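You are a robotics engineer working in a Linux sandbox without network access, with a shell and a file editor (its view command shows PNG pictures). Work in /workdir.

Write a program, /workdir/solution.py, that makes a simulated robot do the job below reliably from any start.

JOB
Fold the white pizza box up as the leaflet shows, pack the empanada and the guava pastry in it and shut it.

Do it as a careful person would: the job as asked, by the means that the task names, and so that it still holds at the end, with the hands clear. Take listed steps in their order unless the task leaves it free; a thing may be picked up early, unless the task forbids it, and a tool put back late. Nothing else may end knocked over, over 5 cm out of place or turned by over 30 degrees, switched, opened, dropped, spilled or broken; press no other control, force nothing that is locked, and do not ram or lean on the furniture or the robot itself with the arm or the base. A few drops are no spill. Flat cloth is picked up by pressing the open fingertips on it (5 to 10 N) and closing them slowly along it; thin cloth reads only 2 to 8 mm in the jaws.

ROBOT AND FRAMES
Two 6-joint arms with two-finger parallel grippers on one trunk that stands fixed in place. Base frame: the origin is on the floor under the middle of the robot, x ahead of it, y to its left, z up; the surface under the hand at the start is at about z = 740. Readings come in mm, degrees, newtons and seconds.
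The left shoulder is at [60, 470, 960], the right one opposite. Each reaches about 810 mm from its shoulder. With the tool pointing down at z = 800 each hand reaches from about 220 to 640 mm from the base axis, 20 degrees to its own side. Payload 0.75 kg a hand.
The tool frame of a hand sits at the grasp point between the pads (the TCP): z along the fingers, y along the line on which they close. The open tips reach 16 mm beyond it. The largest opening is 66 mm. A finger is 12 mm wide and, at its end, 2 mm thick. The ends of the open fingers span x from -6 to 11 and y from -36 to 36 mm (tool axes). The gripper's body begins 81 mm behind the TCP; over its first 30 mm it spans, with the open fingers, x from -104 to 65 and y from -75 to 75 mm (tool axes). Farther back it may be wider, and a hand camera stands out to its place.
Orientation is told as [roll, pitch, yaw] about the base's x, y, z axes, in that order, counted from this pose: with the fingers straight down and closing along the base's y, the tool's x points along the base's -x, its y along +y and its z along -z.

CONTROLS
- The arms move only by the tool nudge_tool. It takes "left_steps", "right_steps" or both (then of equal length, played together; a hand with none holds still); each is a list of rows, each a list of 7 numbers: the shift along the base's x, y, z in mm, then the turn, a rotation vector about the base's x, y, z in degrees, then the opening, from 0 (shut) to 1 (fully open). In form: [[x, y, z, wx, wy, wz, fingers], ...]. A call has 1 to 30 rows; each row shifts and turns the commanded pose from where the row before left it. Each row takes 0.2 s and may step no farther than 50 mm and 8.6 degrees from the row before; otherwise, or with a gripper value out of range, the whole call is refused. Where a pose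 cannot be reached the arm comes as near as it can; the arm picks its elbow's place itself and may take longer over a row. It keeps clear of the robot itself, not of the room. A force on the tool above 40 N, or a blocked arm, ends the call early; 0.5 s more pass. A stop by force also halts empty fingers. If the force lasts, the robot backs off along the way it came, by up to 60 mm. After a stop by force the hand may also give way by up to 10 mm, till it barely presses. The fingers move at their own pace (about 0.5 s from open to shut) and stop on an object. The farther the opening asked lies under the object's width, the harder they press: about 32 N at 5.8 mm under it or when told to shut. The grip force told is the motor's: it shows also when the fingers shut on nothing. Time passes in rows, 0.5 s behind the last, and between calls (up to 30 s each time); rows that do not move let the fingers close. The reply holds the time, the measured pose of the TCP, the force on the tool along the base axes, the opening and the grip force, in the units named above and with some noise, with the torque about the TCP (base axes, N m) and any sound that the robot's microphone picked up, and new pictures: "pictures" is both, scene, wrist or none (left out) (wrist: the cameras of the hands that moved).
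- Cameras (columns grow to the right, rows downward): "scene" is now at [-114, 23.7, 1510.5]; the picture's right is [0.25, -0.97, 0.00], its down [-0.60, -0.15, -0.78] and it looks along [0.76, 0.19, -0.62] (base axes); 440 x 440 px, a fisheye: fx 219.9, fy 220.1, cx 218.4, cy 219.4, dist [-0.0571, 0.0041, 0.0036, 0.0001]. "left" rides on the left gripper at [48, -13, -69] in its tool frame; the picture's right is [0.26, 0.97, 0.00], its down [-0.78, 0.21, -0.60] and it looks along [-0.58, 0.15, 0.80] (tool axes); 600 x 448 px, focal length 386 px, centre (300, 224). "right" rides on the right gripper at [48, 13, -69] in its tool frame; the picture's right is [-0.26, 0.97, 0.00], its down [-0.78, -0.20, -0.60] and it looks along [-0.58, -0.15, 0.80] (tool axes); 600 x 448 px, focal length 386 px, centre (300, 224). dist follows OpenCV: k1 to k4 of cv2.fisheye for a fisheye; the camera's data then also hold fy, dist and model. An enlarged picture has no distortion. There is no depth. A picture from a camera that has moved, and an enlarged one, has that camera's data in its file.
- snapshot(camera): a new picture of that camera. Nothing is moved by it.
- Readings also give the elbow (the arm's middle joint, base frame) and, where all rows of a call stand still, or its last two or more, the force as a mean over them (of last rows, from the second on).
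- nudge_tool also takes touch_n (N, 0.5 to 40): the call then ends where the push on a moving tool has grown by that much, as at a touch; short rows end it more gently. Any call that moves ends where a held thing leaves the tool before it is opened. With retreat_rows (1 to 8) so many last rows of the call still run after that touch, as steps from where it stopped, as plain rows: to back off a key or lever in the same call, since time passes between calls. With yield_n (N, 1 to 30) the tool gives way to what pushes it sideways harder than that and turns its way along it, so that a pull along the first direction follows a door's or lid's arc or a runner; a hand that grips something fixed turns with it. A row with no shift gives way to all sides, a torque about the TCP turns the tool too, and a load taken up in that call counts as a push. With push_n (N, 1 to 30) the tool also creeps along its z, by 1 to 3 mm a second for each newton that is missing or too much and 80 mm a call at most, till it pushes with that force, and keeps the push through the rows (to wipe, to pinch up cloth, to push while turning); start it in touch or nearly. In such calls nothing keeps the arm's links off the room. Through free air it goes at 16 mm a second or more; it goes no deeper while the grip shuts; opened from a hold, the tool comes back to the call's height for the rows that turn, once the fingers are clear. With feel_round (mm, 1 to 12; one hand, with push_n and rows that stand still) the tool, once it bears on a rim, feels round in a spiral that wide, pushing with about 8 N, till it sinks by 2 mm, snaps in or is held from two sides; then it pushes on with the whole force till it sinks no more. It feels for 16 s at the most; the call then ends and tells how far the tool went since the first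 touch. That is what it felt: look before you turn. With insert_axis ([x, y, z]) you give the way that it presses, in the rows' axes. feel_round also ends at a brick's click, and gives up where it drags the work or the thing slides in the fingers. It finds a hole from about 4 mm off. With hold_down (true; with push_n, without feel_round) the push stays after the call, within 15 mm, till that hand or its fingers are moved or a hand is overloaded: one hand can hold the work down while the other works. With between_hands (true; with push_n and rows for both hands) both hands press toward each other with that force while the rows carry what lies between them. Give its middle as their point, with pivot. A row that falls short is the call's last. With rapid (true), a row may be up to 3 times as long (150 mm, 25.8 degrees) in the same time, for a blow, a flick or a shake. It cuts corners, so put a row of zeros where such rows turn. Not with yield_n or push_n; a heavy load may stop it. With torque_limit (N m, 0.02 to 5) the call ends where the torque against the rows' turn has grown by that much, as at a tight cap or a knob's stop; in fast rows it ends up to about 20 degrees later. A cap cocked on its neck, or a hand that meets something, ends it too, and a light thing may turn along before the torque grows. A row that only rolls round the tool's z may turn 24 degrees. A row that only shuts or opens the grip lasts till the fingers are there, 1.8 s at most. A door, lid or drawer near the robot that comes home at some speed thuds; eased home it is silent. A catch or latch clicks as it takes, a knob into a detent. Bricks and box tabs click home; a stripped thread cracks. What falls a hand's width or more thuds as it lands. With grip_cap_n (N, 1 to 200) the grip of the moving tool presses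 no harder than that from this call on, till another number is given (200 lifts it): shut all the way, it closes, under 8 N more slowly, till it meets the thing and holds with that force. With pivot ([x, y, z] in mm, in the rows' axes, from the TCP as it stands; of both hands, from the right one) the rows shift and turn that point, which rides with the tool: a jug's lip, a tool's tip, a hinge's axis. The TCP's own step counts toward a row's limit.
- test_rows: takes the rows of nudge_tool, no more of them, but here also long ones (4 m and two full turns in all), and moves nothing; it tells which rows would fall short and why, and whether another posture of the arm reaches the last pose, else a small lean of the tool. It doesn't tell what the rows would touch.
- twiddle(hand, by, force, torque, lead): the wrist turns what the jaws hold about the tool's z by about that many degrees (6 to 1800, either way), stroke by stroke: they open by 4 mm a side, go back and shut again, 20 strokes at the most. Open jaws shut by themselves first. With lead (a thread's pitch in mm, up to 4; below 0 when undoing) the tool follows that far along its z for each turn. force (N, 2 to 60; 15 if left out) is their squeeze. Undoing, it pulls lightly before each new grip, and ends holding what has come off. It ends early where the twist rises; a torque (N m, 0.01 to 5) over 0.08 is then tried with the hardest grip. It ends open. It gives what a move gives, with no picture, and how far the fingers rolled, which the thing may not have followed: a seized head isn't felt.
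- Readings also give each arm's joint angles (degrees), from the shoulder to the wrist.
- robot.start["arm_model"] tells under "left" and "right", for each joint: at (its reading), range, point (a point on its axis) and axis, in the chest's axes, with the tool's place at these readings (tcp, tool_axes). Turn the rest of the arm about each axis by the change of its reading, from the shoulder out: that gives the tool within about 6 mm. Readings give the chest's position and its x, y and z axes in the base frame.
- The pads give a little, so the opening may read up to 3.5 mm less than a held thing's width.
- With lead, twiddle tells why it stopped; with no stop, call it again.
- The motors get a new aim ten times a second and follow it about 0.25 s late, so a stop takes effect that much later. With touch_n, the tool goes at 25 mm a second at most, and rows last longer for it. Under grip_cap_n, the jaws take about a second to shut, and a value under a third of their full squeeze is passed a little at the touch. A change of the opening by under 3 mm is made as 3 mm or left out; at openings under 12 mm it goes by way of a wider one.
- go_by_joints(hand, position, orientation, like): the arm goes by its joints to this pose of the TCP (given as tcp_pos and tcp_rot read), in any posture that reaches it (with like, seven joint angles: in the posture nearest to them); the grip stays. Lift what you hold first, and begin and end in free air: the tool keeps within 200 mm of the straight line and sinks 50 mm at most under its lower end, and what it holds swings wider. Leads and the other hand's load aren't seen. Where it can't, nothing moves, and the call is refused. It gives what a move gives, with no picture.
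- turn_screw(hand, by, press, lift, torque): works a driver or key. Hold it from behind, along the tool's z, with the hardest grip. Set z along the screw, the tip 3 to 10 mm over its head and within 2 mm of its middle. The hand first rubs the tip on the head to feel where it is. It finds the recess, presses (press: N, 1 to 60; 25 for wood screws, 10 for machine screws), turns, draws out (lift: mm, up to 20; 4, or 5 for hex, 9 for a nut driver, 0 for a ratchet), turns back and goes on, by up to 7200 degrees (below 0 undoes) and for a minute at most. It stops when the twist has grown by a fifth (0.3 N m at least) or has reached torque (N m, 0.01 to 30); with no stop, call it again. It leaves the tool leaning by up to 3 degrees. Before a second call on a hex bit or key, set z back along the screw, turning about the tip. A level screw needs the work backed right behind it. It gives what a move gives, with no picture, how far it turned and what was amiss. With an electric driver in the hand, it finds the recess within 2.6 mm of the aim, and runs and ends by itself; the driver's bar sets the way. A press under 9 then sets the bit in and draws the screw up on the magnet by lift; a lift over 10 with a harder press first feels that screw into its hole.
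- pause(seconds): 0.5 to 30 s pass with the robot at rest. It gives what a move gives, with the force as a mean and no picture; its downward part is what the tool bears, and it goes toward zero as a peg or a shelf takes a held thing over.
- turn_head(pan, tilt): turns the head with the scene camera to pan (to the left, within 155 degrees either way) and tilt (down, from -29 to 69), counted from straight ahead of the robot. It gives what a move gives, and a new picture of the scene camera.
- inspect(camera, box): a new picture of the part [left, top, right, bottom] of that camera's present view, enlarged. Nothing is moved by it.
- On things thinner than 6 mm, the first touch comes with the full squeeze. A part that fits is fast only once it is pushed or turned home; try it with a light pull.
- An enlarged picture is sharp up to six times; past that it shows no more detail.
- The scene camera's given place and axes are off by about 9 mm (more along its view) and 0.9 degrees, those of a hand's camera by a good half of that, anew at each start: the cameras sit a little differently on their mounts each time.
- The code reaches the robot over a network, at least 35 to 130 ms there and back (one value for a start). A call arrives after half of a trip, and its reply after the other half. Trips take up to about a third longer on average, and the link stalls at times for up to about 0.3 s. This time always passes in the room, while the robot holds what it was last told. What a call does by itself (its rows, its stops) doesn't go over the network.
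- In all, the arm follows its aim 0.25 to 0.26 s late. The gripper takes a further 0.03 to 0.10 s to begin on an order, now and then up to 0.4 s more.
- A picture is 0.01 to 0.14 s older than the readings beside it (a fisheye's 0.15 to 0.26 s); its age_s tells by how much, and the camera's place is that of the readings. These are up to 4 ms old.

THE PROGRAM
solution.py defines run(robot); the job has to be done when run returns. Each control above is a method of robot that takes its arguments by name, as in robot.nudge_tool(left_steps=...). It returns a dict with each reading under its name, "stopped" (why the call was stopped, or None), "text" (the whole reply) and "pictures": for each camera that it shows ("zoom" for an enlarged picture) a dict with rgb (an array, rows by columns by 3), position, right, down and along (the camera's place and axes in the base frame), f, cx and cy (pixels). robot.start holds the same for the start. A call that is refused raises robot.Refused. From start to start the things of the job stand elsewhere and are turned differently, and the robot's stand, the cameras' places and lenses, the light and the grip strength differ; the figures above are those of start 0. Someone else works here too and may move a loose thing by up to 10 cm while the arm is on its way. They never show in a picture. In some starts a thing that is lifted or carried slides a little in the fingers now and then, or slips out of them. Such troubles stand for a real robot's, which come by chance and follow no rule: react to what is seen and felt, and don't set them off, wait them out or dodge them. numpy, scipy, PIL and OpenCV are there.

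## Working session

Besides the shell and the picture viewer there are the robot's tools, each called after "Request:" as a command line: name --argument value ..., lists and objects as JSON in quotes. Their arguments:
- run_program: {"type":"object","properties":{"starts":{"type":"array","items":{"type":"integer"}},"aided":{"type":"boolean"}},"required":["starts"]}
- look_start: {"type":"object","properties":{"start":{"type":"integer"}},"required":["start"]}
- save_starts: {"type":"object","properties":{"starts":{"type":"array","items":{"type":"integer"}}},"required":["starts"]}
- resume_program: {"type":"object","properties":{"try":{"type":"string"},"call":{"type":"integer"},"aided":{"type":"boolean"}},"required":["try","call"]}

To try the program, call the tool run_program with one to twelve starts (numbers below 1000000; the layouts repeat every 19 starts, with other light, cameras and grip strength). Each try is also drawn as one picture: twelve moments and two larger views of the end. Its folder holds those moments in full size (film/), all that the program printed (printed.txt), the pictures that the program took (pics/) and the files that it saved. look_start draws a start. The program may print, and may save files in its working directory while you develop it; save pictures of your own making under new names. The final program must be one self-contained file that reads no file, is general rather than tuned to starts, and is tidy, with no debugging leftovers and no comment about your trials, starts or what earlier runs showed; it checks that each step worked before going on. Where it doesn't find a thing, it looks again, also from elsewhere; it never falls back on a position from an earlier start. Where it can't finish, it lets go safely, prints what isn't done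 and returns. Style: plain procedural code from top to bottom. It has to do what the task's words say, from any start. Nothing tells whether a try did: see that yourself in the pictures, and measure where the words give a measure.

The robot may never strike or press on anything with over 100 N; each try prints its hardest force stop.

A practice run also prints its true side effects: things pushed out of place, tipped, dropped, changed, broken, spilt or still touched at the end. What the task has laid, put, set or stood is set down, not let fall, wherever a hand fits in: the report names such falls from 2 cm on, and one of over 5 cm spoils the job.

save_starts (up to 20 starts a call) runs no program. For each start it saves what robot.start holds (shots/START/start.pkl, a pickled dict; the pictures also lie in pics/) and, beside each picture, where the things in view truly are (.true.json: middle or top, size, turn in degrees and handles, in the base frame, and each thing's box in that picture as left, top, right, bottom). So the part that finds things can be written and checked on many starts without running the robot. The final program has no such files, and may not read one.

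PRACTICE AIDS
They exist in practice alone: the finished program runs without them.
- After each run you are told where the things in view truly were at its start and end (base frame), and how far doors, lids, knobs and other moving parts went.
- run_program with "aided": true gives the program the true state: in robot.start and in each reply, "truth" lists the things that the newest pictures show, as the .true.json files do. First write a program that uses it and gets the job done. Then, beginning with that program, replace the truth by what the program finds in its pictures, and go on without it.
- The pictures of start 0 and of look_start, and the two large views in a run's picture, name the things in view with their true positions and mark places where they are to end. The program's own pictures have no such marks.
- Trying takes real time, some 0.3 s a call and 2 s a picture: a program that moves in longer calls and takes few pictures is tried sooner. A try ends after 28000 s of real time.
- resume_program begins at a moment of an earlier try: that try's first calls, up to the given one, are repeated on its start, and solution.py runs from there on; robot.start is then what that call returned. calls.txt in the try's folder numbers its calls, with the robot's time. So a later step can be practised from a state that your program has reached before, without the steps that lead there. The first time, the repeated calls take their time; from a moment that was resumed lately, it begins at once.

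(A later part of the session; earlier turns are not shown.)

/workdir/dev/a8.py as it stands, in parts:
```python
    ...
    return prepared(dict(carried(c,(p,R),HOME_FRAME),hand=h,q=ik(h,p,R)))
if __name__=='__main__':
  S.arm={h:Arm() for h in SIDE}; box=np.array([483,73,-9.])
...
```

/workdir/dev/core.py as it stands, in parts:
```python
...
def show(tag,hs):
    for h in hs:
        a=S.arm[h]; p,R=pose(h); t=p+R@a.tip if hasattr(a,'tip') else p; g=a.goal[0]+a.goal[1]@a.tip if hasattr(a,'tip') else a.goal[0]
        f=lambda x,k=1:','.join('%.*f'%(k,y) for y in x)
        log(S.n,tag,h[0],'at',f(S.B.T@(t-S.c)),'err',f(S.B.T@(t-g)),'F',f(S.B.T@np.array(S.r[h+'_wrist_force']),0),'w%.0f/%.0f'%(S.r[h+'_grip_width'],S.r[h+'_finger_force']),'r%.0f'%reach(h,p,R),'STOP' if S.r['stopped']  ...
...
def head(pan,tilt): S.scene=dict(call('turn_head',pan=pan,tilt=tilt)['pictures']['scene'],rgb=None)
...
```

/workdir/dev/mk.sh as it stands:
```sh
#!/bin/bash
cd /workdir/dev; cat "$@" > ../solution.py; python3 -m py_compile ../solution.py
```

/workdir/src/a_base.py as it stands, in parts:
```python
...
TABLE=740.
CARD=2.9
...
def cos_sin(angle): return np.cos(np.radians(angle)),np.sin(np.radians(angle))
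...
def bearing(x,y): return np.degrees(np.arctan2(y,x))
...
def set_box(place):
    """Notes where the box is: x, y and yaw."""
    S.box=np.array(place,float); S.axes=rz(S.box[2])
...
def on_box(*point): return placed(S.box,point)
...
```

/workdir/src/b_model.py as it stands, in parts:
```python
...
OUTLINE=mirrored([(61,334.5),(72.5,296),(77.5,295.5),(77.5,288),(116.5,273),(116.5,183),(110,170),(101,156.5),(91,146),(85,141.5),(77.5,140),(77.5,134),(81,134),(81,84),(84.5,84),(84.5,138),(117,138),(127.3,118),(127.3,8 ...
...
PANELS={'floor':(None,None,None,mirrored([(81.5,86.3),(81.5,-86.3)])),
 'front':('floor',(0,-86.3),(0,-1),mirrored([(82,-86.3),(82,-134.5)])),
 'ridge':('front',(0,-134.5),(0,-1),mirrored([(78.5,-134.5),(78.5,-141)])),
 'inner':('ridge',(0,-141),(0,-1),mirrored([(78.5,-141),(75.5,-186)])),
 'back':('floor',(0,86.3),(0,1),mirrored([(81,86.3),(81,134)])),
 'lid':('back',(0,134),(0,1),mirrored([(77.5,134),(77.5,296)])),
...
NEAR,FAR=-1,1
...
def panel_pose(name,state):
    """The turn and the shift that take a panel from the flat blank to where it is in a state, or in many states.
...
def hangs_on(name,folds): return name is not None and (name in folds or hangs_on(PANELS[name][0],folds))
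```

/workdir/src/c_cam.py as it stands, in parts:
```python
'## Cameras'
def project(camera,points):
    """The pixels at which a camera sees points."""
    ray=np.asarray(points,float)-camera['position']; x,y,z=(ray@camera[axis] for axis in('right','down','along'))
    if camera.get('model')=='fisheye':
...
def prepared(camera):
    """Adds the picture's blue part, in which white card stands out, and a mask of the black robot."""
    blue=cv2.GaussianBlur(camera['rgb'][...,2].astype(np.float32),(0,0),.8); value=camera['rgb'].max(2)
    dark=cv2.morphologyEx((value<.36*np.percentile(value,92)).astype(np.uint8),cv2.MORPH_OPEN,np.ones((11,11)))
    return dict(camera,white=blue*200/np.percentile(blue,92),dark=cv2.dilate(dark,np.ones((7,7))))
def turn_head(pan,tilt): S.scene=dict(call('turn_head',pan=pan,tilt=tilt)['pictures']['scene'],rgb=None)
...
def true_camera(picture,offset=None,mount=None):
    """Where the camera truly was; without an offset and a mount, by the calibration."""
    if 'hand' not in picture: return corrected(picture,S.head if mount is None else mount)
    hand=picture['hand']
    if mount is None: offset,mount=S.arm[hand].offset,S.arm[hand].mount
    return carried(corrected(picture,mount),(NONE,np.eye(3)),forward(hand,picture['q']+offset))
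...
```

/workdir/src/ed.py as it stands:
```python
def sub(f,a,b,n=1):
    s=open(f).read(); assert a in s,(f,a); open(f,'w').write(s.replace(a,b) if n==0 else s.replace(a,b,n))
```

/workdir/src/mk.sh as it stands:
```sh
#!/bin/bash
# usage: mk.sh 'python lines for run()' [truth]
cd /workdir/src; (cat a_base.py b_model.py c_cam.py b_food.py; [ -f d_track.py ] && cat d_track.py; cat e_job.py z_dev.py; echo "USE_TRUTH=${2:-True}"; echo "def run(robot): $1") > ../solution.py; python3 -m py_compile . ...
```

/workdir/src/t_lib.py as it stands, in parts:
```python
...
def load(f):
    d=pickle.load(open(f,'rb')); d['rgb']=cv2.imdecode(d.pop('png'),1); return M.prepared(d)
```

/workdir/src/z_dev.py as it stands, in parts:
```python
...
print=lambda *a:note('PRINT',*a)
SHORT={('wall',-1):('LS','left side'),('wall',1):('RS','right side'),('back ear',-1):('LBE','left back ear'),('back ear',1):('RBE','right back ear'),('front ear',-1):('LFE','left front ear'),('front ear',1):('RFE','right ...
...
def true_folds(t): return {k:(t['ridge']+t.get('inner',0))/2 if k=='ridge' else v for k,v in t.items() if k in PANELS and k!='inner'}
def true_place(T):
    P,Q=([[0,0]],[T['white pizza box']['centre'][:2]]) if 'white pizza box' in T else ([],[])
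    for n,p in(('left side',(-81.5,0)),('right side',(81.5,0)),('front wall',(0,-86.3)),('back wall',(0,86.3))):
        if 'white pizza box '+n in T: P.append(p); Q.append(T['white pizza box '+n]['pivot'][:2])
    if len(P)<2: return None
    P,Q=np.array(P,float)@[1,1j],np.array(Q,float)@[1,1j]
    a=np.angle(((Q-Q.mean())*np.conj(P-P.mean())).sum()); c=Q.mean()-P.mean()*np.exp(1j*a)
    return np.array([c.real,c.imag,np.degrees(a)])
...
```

```bash
cd /workdir/src && cat b_food.py z_dev.py t_lib.py t_1.py ed.py
```

```text
'## Finding the food'
def food_points(name):
    """Points whose hull is the piece: x is its length, and the empanada's round side faces y."""
    if name=='pastry':
        return np.array([(i*x,j*y,z) for i in(-1,1) for j in(-1,1) for x,y in((45,23),(42,26)) for z in(1,21.5)])
    c,s=cos_sin(np.arange(0,181,10))
    return np.vstack([np.c_[r*c,y+(r if r<55 else 56)*s,0*c+z] for r,y,z in((55,-28,1),(55,-28,5),(42,-25,13),(26,-21,19.5))])
FOOD={name:food_points(name) for name in('pastry','empanada')}
AROUND=np.array(cos_sin(np.arange(0,360,7.5)))
def on_level(camera,pixel,height):
    """The point at a height over the table that a pixel shows."""
    ray=camera['along']+((pixel[0]-camera['cx'])*camera['right']+(pixel[1]-camera['cy'])*camera['down'])/camera['f']
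    return camera['position']+ray*(TABLE+height-camera['position'][2])/ray[2]
def warmth(camera):
    """How much more orange than most of the picture each pixel is."""
    red,green,blue=np.log(cv2.GaussianBlur(camera['rgb'].astype(np.float32),(0,0),1)+12).transpose(2,0,1)
    warm=2*red-green-blue; lit=red>np.percentile(red,90)-.9
    return np.where(lit,warm-np.median(warm[lit]),0)
def orange_patches(camera):
    """The pixels of each orange patch that is big enough for a piece of food."""
    warm=warmth(camera); seen=[]
    for level in(.8,.6,.45,.3):
        count,labels=cv2.connectedComponents(cv2.morphologyEx((warm>level).astype(np.uint8),cv2.MORPH_OPEN,np.ones((5,5))))
        for label in range(1,count):
            pixels=np.argwhere(labels==label)[:,::-1]; middle=on_level(camera,pixels.mean(0),15)
            area=len(pixels)*((middle-camera['position'])@camera['along']/camera['f'])**2
            if 1800<area<9000: seen.append((pixels,middle))
    return seen
def fit_food(camera,name,pixels,middle,floor):
    """The place (x, y, yaw) at which the piece's outline covers the patch best, and the mean misfit in mm."""
    extent=(cv2.convexHull(pixels.astype(np.int32))[:,0]@AROUND).max(0)+.5
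    scale=(middle-camera['position'])@camera['along']/camera['f']
    def misfits(place): return ((project(camera,placed(place,FOOD[name]+[0,0,floor]))@AROUND).max(0)-extent)*scale
    first=min(([*middle[:2],yaw] for yaw in range(0,360,15)),key=lambda place:misfits(place).std())
    fit=least_squares(misfits,first,loss='soft_l1',max_nfev=20)
    return fit.x,abs(fit.fun).mean()
def find_food(camera,floor=4):
    """The pieces that a picture shows, each with its place."""
    best={}
    for pixels,middle in orange_patches(camera):
        if not(190<middle[0]<720 and abs(middle[1])<480): continue
        fits={name:fit_food(camera,name,pixels,middle,floor) for name in FOOD}
        name=min(fits,key=lambda k:fits[k][1])
        if fits[name][1]<best.get(name,(0,3.))[1]: best[name]=fits[name]
    return best
import pickle,sys,glob,time,traceback,os
np.set_printoptions(precision=1,suppress=True,linewidth=220,legacy='1.25')
DRY=None; SNAP=None
def note(*a):
    with open('log.txt','a') as f: f.write(' '.join('%.2f'%x if isinstance(x,(float,np.floating)) else str(x) for x in a).replace('array','')+'\n')
print=lambda *a:note('PRINT',*a)
SHORT={('wall',-1):('LS','left side'),('wall',1):('RS','right side'),('back ear',-1):('LBE','left back ear'),('back ear',1):('RBE','right back ear'),('front ear',-1):('LFE','left front ear'),('front ear',1):('RFE','right front ear'),'back':('BW','back wall'),'front':('FW','front wall'),'ridge':('WT','wall top'),'inner':('IW','inner wall'),'lid':('LID','lid'),'flap':('FLAP','lid flap'),('wing',-1):('LW','left lid wing'),('wing',1):('RW','right lid wing')}
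def things(r): return {x['name']:x for x in r.get('truth') or []}
def angles(r):
    T=things(r); b=T.get('white pizza box'); new={k:T['white pizza box '+n]['now'] for k,(_,n) in SHORT.items() if 'white pizza box '+n in T}
    out=[f"{SHORT[k][0]}={v:.0f}" for k,v in new.items() if abs(v-S.shown.get(k,0))>1.5]
    S.shown.update({k:v for k,v in new.items() if abs(v-S.shown.get(k,0))>1.5}); S.true.update(new)
    for k,n in(('box','white pizza box'),('emp','empanada'),('pas','guava pastry')):
        if n in T:
            v=(*map(int,T[n]['centre']),int(T[n]['yaw']),T[n]['tilt']); S.true[k]=v
            if abs(np.subtract(v,S.shown.get(k,(0,)*5))).max()>1: out.append(f'{k}={v}'.replace(' ','')); S.shown[k]=v
    if out: note('     >',*out)
def true_folds(t): return {k:(t['ridge']+t.get('inner',0))/2 if k=='ridge' else v for k,v in t.items() if k in PANELS and k!='inner'}
def true_place(T):
    P,Q=([[0,0]],[T['white pizza box']['centre'][:2]]) if 'white pizza box' in T else ([],[])
    for n,p in(('left side',(-81.5,0)),('right side',(81.5,0)),('front wall',(0,-86.3)),('back wall',(0,86.3))):
        if 'white pizza box '+n in T: P.append(p); Q.append(T['white pizza box '+n]['pivot'][:2])
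    if len(P)<2: return None
    P,Q=np.array(P,float)@[1,1j],np.array(Q,float)@[1,1j]
    a=np.angle(((Q-Q.mean())*np.conj(P-P.mean())).sum()); c=Q.mean()-P.mean()*np.exp(1j*a)
    return np.array([c.real,c.imag,np.degrees(a)])
def save():
    pickle.dump({k:(v if k!='arm' else {h:dict(vars(a),goal=tuple(a.goal)) for h,a in v.items()}) for k,v in vars(S).items() if k not in('robot','reply','raw')},open(f'st_{S.n}.pkl','wb'))
def restore(robot):
    S.robot=robot; S.reply=robot.start; q={h:inverse(h,*read_pose(robot.start,h)) for h in SIDE}; best=[]
    for f in glob.glob('/workdir/runs/0[7-9]*/st_*.pkl')+glob.glob('/workdir/runs/[1-9]*/st_*.pkl'):
        d=pickle.load(open(f,'rb')); best.append((round(sum(abs(d['arm'][h]['q']-q[h]).max() for h in SIDE),1),-os.path.getmtime(f),f))
    miss,_,f=min(best); note('resume',f,miss); assert miss<1
    for k,v in pickle.load(open(f,'rb')).items():
        setattr(S,k,{h:SimpleNamespace(**dict(a,goal=Goal(*a['goal']))) for h,a in v.items()} if k=='arm' else v)
_call,_go,_calibrate,_head_picture,_hand_picture=call,go,calibrate,head_picture,hand_picture
def call(name,**kw):
    S.n+=1; r=S.raw=_call(name,**kw)
    extra=[l for l in r.get('text','').split('\n') if l and not l.startswith(('stops so','left_','right_','t:','chest','head','left joints','right joints'))]
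    if extra and name in('nudge_tool','go_by_joints','pause'): note('   text:',*[e[:230] for e in extra])
    if name!='nudge_tool': angles(r)
    return r
def caller():
    f=sys._getframe(2)
    while f.f_code.co_name in('hurry','go','step_back','head_picture'): f=f.f_back
    return f'{f.f_code.co_name[:12]}:{f.f_lineno-f.f_code.co_firstlineno}'
def go(left=None,right=None,**kw):
    tag=caller(); S.tag=tag
    try: return _go(left,right,**kw)
    finally:
        for h,w in(('left',left),('right',right)):
            if w and hasattr(S,'box') and not DRY:
                g=S.arm[h].goal; t=tip(h); f=lambda x,k=0:','.join('%.*f'%(k,y) for y in x)
                if t[2]<260: note(S.n,tag,h[0],f(t),'e',f(t-S.axes.T@(g.p+g.R@g.point-on_box(0,0,0))),'F',f(S.axes.T@np.array(S.reply[h+'_wrist_force'])),'w%.0f/%.0f'%(S.reply[h+'_grip_width'],S.reply[h+'_finger_force']))
        if not DRY: angles(S.raw)
        if SNAP and tag.startswith(SNAP[0]):
            S.n+=1; p=_head_picture(around(S.box,*SNAP[1:])+[0,0,30]); S.n-=1; cv2.imwrite(f'snap_{S.n:03d}.png',p['rgb'][...,::-1])
def keep(kind,picture,**more):
    if not DRY: pickle.dump(dict({k:v for k,v in picture.items() if k not in('white','dark','rgb')},png=cv2.imencode('.png',picture['rgb'])[1],head=S.head,things=things(S.raw),bias=S.bias,box=getattr(S,'box',None),fold=dict(S.fold),true=dict(S.true),**more),open(f'{kind}_{S.n:03d}.pkl','wb'))
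def head_picture(points):
    p=_head_picture(points); S.last=None; keep('zoom',p,tag=caller(),expected=getattr(S,'expected',None)); return p
def hand_picture(hand,reply):
    p=_hand_picture(hand,reply); keep(hand,p,offset=S.arm[hand].offset,mount=S.arm[hand].mount); return p
def calibrate():
    ok=_calibrate(); t=true_place(things(S.raw))
    if t is not None: S.bias=S.box-t; note('bias',S.bias)
    return ok
_look=globals().get('look')
def look(expected={}):
    S.expected=expected
    if DRY: S.fold.update(expected); return
    if S.bias is None and S.stage==0: find_blank(); return
    if _look and not USE_TRUTH: _look(expected)
    else:
        S.fold.update(expected)
        head_picture(around(S.box,(-150,190),(-215,370)))
        t=true_place(things(S.raw))
        if t is not None: set_box(t+S.bias)
        S.fold.update(true_folds(S.true))
    t=true_place(things(S.raw))
    if t is not None and not USE_TRUTH: note('   look',caller(),'err',S.box-S.bias-t,*[f'{SHORT[k][0]}={S.fold[k]:.0f}({v:.0f})' for k,v in true_folds(S.true).items() if abs(S.fold[k]-v)>5 and 'white pizza box '+SHORT[k][1] in things(S.raw)])
def dev_run(robot,first=0,last=99,tries=2,snap=None):
    global SNAP; SNAP=snap
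    try:
        if robot.start['t']>1 or DRY and first: restore(robot); first=S.stage if first is None else first
        else: first=first or 0; S.n=0; S.true={}; S.shown={}; S.bias=None; begin(robot)
        for S.stage,(what,step,*arguments) in list(enumerate(STEPS))[first:last+1]:
            save(); note('==',S.stage,what,'call',S.n,'t',S.reply.get('t'),'cpu',time.process_time(),time.strftime('%T'))
            for S.attempt in range(tries):
                try:
                    if S.attempt: note('RETRY',what)
                    if S.attempt and step is not get_ready: look(); slide(S.place,3)
                    if step(*arguments): break
                except Hitch as hitch: note('HITCH',what,S.tag,hitch); let_go()
            else: note('FAILED',what); return
        S.stage+=1; save(); note('== END call',S.n,'t',S.reply.get('t'),time.strftime('%T'))
    except Exception as e:
        note('CRASH',repr(e),[(f.name,f.lineno) for f in traceback.extract_tb(e.__traceback__)])
        if DRY: raise
import sys,numpy as np,importlib.util,pickle,glob,cv2,os,time
spec=importlib.util.spec_from_file_location('sol','/workdir/solution.py'); M=importlib.util.module_from_spec(spec); spec.loader.exec_module(M)
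S=M.S; M.note=lambda *a:None
def load(f):
    d=pickle.load(open(f,'rb')); d['rgb']=cv2.imdecode(d.pop('png'),1); return M.prepared(d)
from t_lib import *
for r in('082_start14','082_start16','082_start4','082_start9','082_start1','079_start7'):
    fs=[f for f in sorted(glob.glob(f'../runs/{r}/zoom_*.pkl')) if load(f)['tag'].startswith('look')][-1:]
    d=load(fs[0]); S.head=d['head']; c=M.true_camera(d); v=d['rgb'].max(2).astype(float); out=[]
    for col in(60,220,380):
        g=cv2.GaussianBlur(v[:,col-4:col+5],(0,0),1.5).mean(1); t=g[-25]*1.25+8; row=max(i for i in range(400) if g[i]>t)
        out.append(M.on_level(c,(col,row),93)[:2].round())
    print(r,c['position'],out)
def sub(f,a,b,n=1):
    s=open(f).read(); assert a in s,(f,a); open(f,'w').write(s.replace(a,b) if n==0 else s.replace(a,b,n))
```

```bash
cd /workdir/src && ./mk.sh "dev_run(robot,None,17)" True && cat > t_2.py <<'E'
from t_lib import *
import collections
fs=sorted(glob.glob('../runs/0[78]*/zoom_*.pkl')); out=[]
c=collections.Counter()
for f in fs:
    d=pickle.load(open(f,'rb'))
    if d['tag'].startswith('look'): c[f.split('/')[2]]+=1
print(c)
ims=[]
for f in [f for f in sorted(glob.glob('../runs/082_start16/zoom_*.pkl')) if pickle.load(open(f,'rb'))['tag'].startswith('look')][::4][:12]:
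    d=load(f); print(f,d['rgb'].shape,d['expected'])
    im=np.zeros((450,450,3),np.uint8); r=d['rgb']; s=450/max(r.shape[:2]); r=cv2.resize(r,None,fx=s,fy=s); im[:r.shape[0],:r.shape[1]]=r[:450,:450]; ims.append(im)
while len(ims)%4: ims.append(ims[0]*0)
cv2.imwrite('../pics/m.png',np.vstack([np.hstack(ims[i:i+4]) for i in range(0,len(ims),4)])[...,::-1])
E
python3 t_2.py
```

```text
Counter({'082_start14': 48, '082_start16': 39, '082_start4': 35, '070_start7': 25, '082_start9': 23, '070_start9': 22, '070_start4': 19, '070_start14': 18, '079_start7': 11, '082_start1': 11, '078_start7': 8, '080_start7': 7, '076_start7': 4, '077_start7': 4, '081_start7': 4, '072_start7': 3, '074_start7': 2, '075_start7': 2, '073_start7': 1})
../runs/082_start16/zoom_029.pkl (440, 440, 3) {}
../runs/082_start16/zoom_056.pkl (440, 440, 3) {}
../runs/082_start16/zoom_078.pkl (440, 440, 3) {('front ear', -1): 78}
../runs/082_start16/zoom_095.pkl (440, 440, 3) {}
../runs/082_start16/zoom_128.pkl (440, 440, 3) {}
../runs/082_start16/zoom_157.pkl (440, 440, 3) {}
../runs/082_start16/zoom_196.pkl (440, 440, 3) {('back ear', 1): 92}
../runs/082_start16/zoom_228.pkl (440, 440, 3) {('wing', -1): 88}
../runs/082_start16/zoom_262.pkl (440, 440, 3) {}
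../runs/082_start16/zoom_286.pkl (440, 440, 3) {'back': 88, 'lid': 50}
```

View /workdir/pics/m.png

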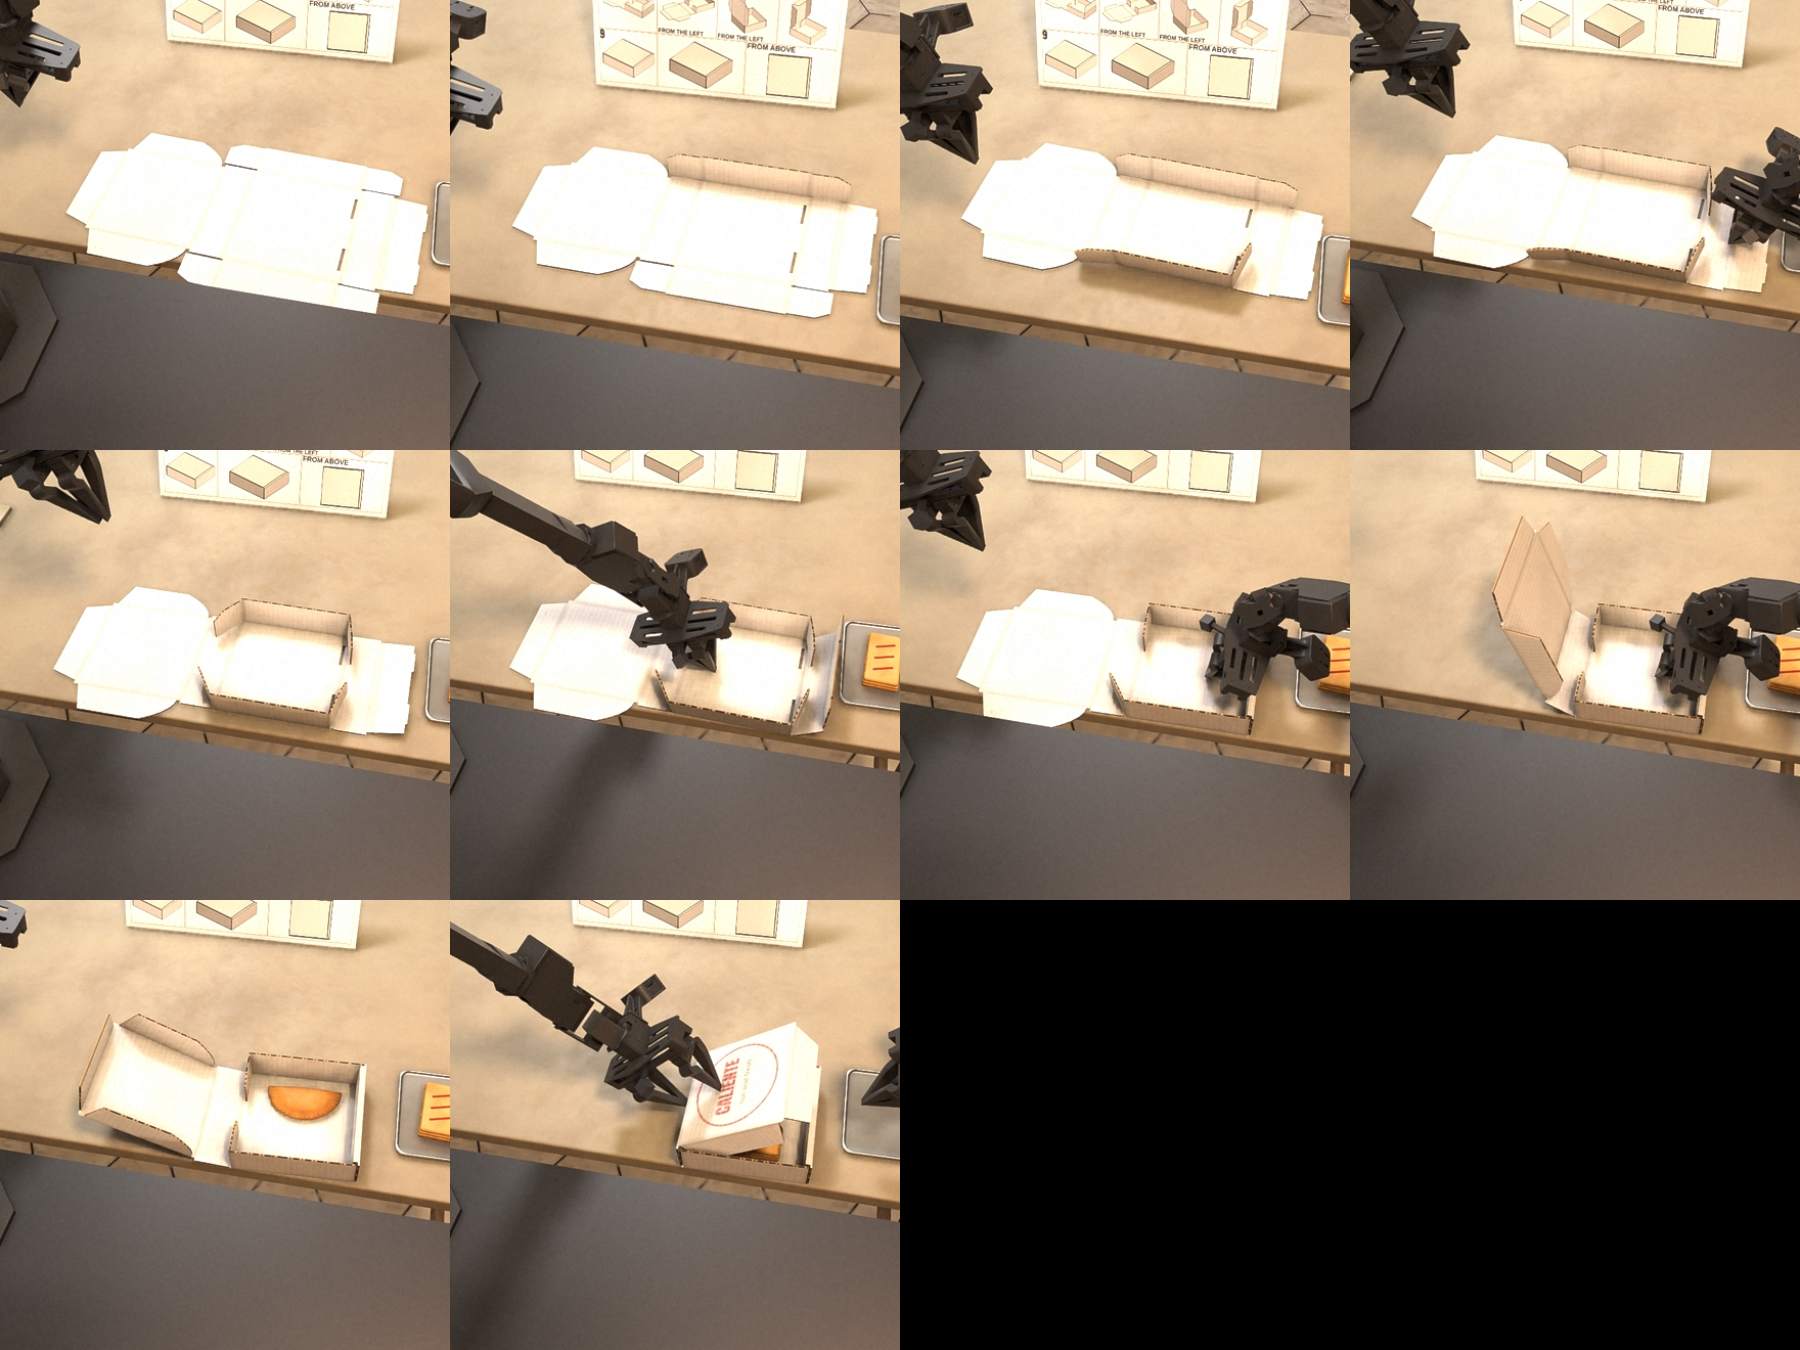

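```bash
cd /workdir/src && cat > d_track.py <<'E'
'## Following the box through its folds'
PLACE=('x','y','yaw')
'# The folds that are looked for together, with the angles that they can have.'
FOLD_GROUPS=[{'back':100,'lid':100},{'front':100,'ridge':95}]+[{(part,side):110} for part in('wall','back ear','front ear','wing') for side in(NEAR,FAR)]+[{'flap':110}]
def panel_edges(name):
    """Points on a panel's edges, their directions, and their weights: a cut edge shows better than a crease."""
    corners=np.array(PANELS[name][3],float); rows=[]
    for a,b in zip(corners,np.roll(corners,-1,0)):
        length=np.linalg.norm(b-a)
        for point in np.linspace(a,b,2*round(length/8)+1)[1::2]:
            cut=cv2.pointPolygonTest(np.float32(OUTLINE),point,True)<2
            rows.append([*point,CARD/2,*(b-a)/length,0,1 if cut else CREASE])
    rows=np.transpose(rows)
    return rows[:3],rows[3:6],rows[6]
CREASE=.25; C0=.045; R0=.3; R1=.45; PRIOR=.7
EDGES={name:panel_edges(name) for name in PANELS}
def edge_maps(picture):
    """For twelve directions: how well each pixel speaks for an edge that runs that way; blunt, and sharp."""
    shade=np.log(picture['rgb'][...,2].astype(np.float32)+20); rows,columns=np.mgrid[-8:9,-8:9]; energy=[]
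    for c,s in np.transpose(cos_sin(np.arange(0,180,15))):
        across=(rows*c-columns*s)/1.1; bell=np.exp(-across**2/2-((rows*s+columns*c)/3)**2/2)
        filters=across*bell,(across**2-np.average(across**2,weights=bell))*bell
        energy.append(np.hypot(*(cv2.filter2D(shade,-1,f*2/abs(f).sum()) for f in filters)))
    energy=np.array(energy); peak=cv2.dilate(energy.max(0),np.ones((3,3)))
    sharp=energy**2/(energy**2+C0**2)*(energy/(peak+1e-6))**3
    blunt=np.array([cv2.GaussianBlur(cv2.dilate(layer,np.ones((3,3))),(0,0),1) for layer in sharp])
    clear=np.pad(cv2.dilate(picture['dark'],np.ones((3,3)))[4:-4,4:-4]==0,4)
    return (blunt-R1)*clear,(sharp-R0)*clear
def edge_points(state,names):
    """The points on the edges of these panels and their directions, in the base frame, as columns."""
    poses=[panel_pose(name,state) for name in names]; shape=np.broadcast_shapes(*(R.shape[:-2] for R,_ in poses),*(shift.shape[:-2] for _,shift in poses))
    def joined(parts): return np.concatenate([np.broadcast_to(part,shape+part.shape[-2:]) for part in parts],-1)
    return joined(R@EDGES[name][0]+shift for name,(R,shift) in zip(names,poses)),joined(R@EDGES[name][1] for name,(R,_) in zip(names,poses))
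def in_sight(camera,state,names):
    """Which of the points on the edges of these panels no other panel hides."""
    points,_=edge_points(state,names); seen=points[...,2,:]>TABLE-3
    for name,(*_,corners) in PANELS.items():
        R,shift=panel_pose(name,state); back=np.swapaxes(R,-1,-2)
        start,eye=(back@(p-shift)-np.c_[[0,0,CARD/2]] for p in(points,camera['position'][:,None]))
        height=start[...,2:,:]; hit=start+(eye-start)*height/(height-eye[...,2:,:])
        normals=(np.roll(corners,-1,0)-corners)@[[0,1],[-1,0]]
        sides=normals@hit[...,:2,:]>(normals*corners).sum(1)[:,None]
        seen=seen&~((height*np.sign(eye[...,2:,:])<-2)[...,0,:]&(sides.all(-2)|~sides.any(-2)))
    return seen
def support(camera,maps,state,trials):
    """How well the picture bears out the edges that move when a state takes each of some trial values."""
    names=[name for name in PANELS if 'x' in trials or hangs_on(name,trials)]
    weights=np.concatenate([EDGES[name][2] for name in names])*in_sight(camera,state if 'x' in trials else state|trials,names)
    points,along=(np.swapaxes(x,-1,-2) for x in edge_points(state|trials,names))
    pixels=project(camera,points); step=project(camera,points+along)-pixels
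    direction=np.round(bearing(step[...,0],step[...,1])/15).astype(int)%12
    column,row=np.moveaxis(np.clip(np.round(pixels).astype(int),0,np.array(maps.shape[:0:-1])-1),-1,0)
    return (maps[direction,row,column]*weights*np.minimum(1,np.linalg.norm(step,axis=-1)*camera['mm'])).sum(-1)
def refine(camera,maps,state,guess,choices):
    """Sets some values of a state to those of all their choices that fit best, with a leaning toward a guess."""
    trials=dict(zip(choices,(grid.ravel() for grid in np.meshgrid(*choices.values()))))
    score=support(camera,maps,state,trials)-sum(PRIOR*np.log1p(((values-guess[key])/(3 if key=='yaw' else 10))**2) for key,values in trials.items())
    state.update({key:values[score.argmax()] for key,values in trials.items()})
    return score.max()
def track(picture,guess,span):
    """The state of the box in a picture, if it lies within `span` of a guess, and how well its edges show."""
    camera=true_camera(picture); blunt,sharp=edge_maps(picture); state=dict(guess)
    camera['mm']=np.linalg.norm(on_box(0,0,0)-camera['position'])/camera['f']
    def near(keys,spans,count): return {key:state[key]+np.linspace(-span,span,count) for key,span in zip(keys,spans)}
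    refine(camera,blunt,state,guess,near(PLACE,(span,span,span/3.5),13))
    refine(camera,blunt,state,guess,near(PLACE,(3,3,.9),5))
    for group in FOLD_GROUPS: refine(camera,blunt,state,guess,{key:np.r_[guess[key],0:most:3*len(group)] for key,most in group.items()})
    for share in(1,.5):
        for group in FOLD_GROUPS: refine(camera,sharp,state,guess,near(group,(5*share,5*share),11))
        score=refine(camera,sharp,state,guess,near(PLACE,np.array([2.4,2.4,.6])*share,7))
    return state,score
E
cat > /tmp/x.py <<'E'
from ed import sub
sub('c_cam.py','''    return dict(camera,white=blue*200/np.percentile(blue,92),dark=cv2.dilate(dark,np.ones((7,7))))''','''    if 'hand' not in camera: cv2.fillConvexPoly(dark,project(true_camera(camera),CHASSIS).astype(np.int32),1)
    return dict(camera,white=blue*200/np.percentile(blue,92),dark=cv2.dilate(dark,np.ones((7,7))))''')
sub('c_cam.py',"'## Cameras'\n","'## Cameras'\n'# The top of the robot\\'s stand, which hides the near part of the table from its head.'\nCHASSIS=[(188,-600,833),(188,600,833),(-50,600,833),(-50,-600,833)]\n")
sub('t_lib.py',"return M.prepared(d)","S.head=d['head']; return M.prepared(d)")
E
PYTHONPATH=.:$PYTHONPATH python3 /tmp/x.py; ./mk.sh "dev_run(robot,None,17)" True
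cat > t_track.py <<'E'
from t_lib import *
import multiprocessing as mp
cv2.setNumThreads(1)
def cases(pat='../runs/0[78]*/zoom_*.pkl'):
    out=[]; prev={}
    for f in sorted(glob.glob(pat)):
        d=pickle.load(open(f,'rb'))
        if d['tag'].startswith('look') and d['bias'] is not None and M.true_place(d['things']) is not None: out.append(f)
    return out
def conv(t): return M.true_folds(t) if 'inner' in t else t
def setup(f):
    d=load(f); M.set_box(d['box'])
    guess=dict(dict.fromkeys(M.PANELS,0.),**dict(zip(M.PLACE,d['box']))); guess.update(conv(d['fold']))
    true=dict(guess); true.update(M.true_folds(d['true'])); true.update(zip(M.PLACE,M.true_place(d['things'])+d['bias']))
    return d,guess,true
def draw(d,state,col,im,k=2):
    c=M.true_camera(d); names=list(M.PANELS); P,_=M.edge_points(state,names); seen=M.in_sight(c,state,names)
    for p in M.project(c,P.T[seen]): cv2.circle(im,tuple(np.round((p*k+(k-1)/2)*8).astype(int).tolist()),10,col,-1,cv2.LINE_AA,3)
def one(f):
    d,guess,true=setup(f); t=time.process_time()
    if MODE=='true': guess=dict(true)
    state,score=M.track(d,guess,18)
    shown=[k for k in M.SHORT if k!='inner' and 'white pizza box '+M.SHORT[k][1] in d['things']]
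    return f,state,true,score,shown,time.process_time()-t
MODE=os.environ.get('MODE','')
if __name__=='__main__':
    for a in sys.argv[1:]:
        if '=' in a: exec(a,vars(M))
    M.EDGES={name:M.panel_edges(name) for name in M.PANELS}
    fs=cases(os.environ.get('PAT','../runs/0[78]*/zoom_*.pkl'))[::int(os.environ.get('EVERY',1))]
    with mp.Pool(2) as p: res=p.map(one,fs,4)
    pickle.dump(res,open('/tmp/track.pkl','wb'))
    E=np.array([[s[k]-t[k] for k in M.PLACE] for _,s,t,*_ in res]); print(len(res),'time',np.mean([r[-1] for r in res]).round(2),'median',np.median(E,0).round(2).tolist(),'p90',np.percentile(abs(E),90,0).round(2).tolist(),'max',abs(E).max(0).round(2).tolist(),'min score',np.sort([r[3] for r in res])[:6].round())
    print(*[f"{M.SHORT[k][0]}:{np.median(e):.1f}/{np.percentile(np.abs(e),90):.1f}" for k in M.SHORT if k!='inner' and (e:=[s[k]-t[k] for _,s,t,_,sh,_ in res if k in sh and t[k]>3])])
    n=0
    for (f,s,t,score,shown,_),e in zip(res,E):
        bad=[f'{M.SHORT[k][0]}={s[k]:.0f}({t[k]:.0f})' for k in shown if abs(s[k]-t[k])>8]
        if bad or (abs(e)>[3.5,3.5,1.2]).any():
            n+=1
            if n<=int(os.environ.get('N',25)): print(f[8:-4].replace('start','').replace('/zoom',''),e,int(score),*bad)
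    print('bad',n)
E
OMP_NUM_THREADS=1 EVERY=3 python3 t_track.py
```

```text
95 time 0.5 median [0.4, 0.22, 0.03] p90 [1.5, 1.56, 0.65] max [30.44, 8.77, 7.63] min score [-16.  14.  43.  44.  50.  51.]
LS:0.9/1.8 RS:1.6/3.2 LBE:2.5/4.9 RBE:0.0/2.5 LFE:0.0/7.3 RFE:0.5/5.1 BW:0.5/4.9 FW:0.2/3.0 WT:-0.5/4.9 LID:-0.1/4.5 FLAP:0.0/3.8 LW:2.0/2.7 RW:0.5/43.4
070_14_037 [-30.4   2.   -7.6] -15
070_14_057 [ 0.9 -0.   0.1] 82 LS=62(-1)
070_14_120 [ 0.4 -0.2 -0.1] 89 RBE=24(55)
070_4_051 [29.9 -1.5  7.1] 13 LBE=10(0)
070_4_071 [ 0.3 -0.6 -0. ] 88 LBE=6(-13)
070_7_079 [-0.8 -0.8 -0.3] 93 LS=62(86)
070_7_144 [ 0.5  1.1 -0.2] 73 LFE=96(74)
070_9_030 [0.2 1.  0.2] 70 LS=61(0)
070_9_117 [1.  0.2 0.4] 61 LW=9(0)
079_7_267 [1.9 1.5 0.1] 102 WT=2(90)
081_7_338 [1.3 0.2 0.1] 83 RW=51(88)
082_1_035 [-0.1 -1.1  0.2] 77 LS=61(0)
082_14_037 [ 1.   0.7 -0.2] 97 LS=61(-1)
082_14_057 [ 0.2 -0.2 -0.1] 82 LS=64(-1)
082_14_209 [1.1 0.5 0.3] 89 LW=62(0)
082_14_223 [0.5 1.1 0.1] 94 LW=62(0)
082_14_243 [1.6 1.9 0.2] 85 LW=62(0)
082_14_317 [ 1.5  0.  -0. ] 92 WT=2(90)
082_14_353 [-0.3  1.6  0.9] 65 LBE=81(89) RW=42(88)
082_16_196 [1.5 1.5 0.4] 49 LFE=82(90)
082_16_286 [-1.4 -8.8  0.4] 43 BW=78(87) RW=41(88)
082_4_155 [ 0.4  0.8 -0.7] 50 RBE=46(55)
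082_9_049 [ 3.8 -0.4  2.3] 43 LW=10(0)
082_9_098 [ 1.3 -0.5  0.5] 85 RBE=8(-0)
bad 24
```

```bash
cd /workdir/src && cat > t_show.py <<'E'
from t_track import *
ims=[]
for a in sys.argv[1:]:
    r,s,n=a.split('_'); f=f'../runs/{r}_start{s}/zoom_{n}.pkl'; d,guess,true=setup(f); state,score=M.track(d,guess,18)
    im=cv2.resize(np.where(d['dark'][...,None]>0,d['rgb']//2+np.uint8([0,0,60]),d['rgb']),None,fx=2,fy=2,interpolation=cv2.INTER_CUBIC)
    draw(d,true,(0,170,0),im); draw(d,state,(255,0,0),im)
    c=M.true_camera(d); P=M.project(c,M.edge_points(true,list(M.PANELS))[0].T)*2; x,y=np.clip((P.min(0)+P.max(0))/2-[360,220],0,[160,440]).astype(int)
    im=im[y:y+440,x:x+720].copy(); cv2.putText(im,a,(5,20),0,.6,(0,0,255),2); ims.append(im)
while len(ims)%2: ims.append(ims[0]*0)
cv2.imwrite('../pics/m.png',np.vstack([np.hstack(ims[i:i+2]) for i in range(0,len(ims),2)])[...,::-1])
E
python3 t_show.py 070_14_057 082_14_209 079_7_267 070_7_079 082_16_286 082_9_049
```

```text
(no output)
```

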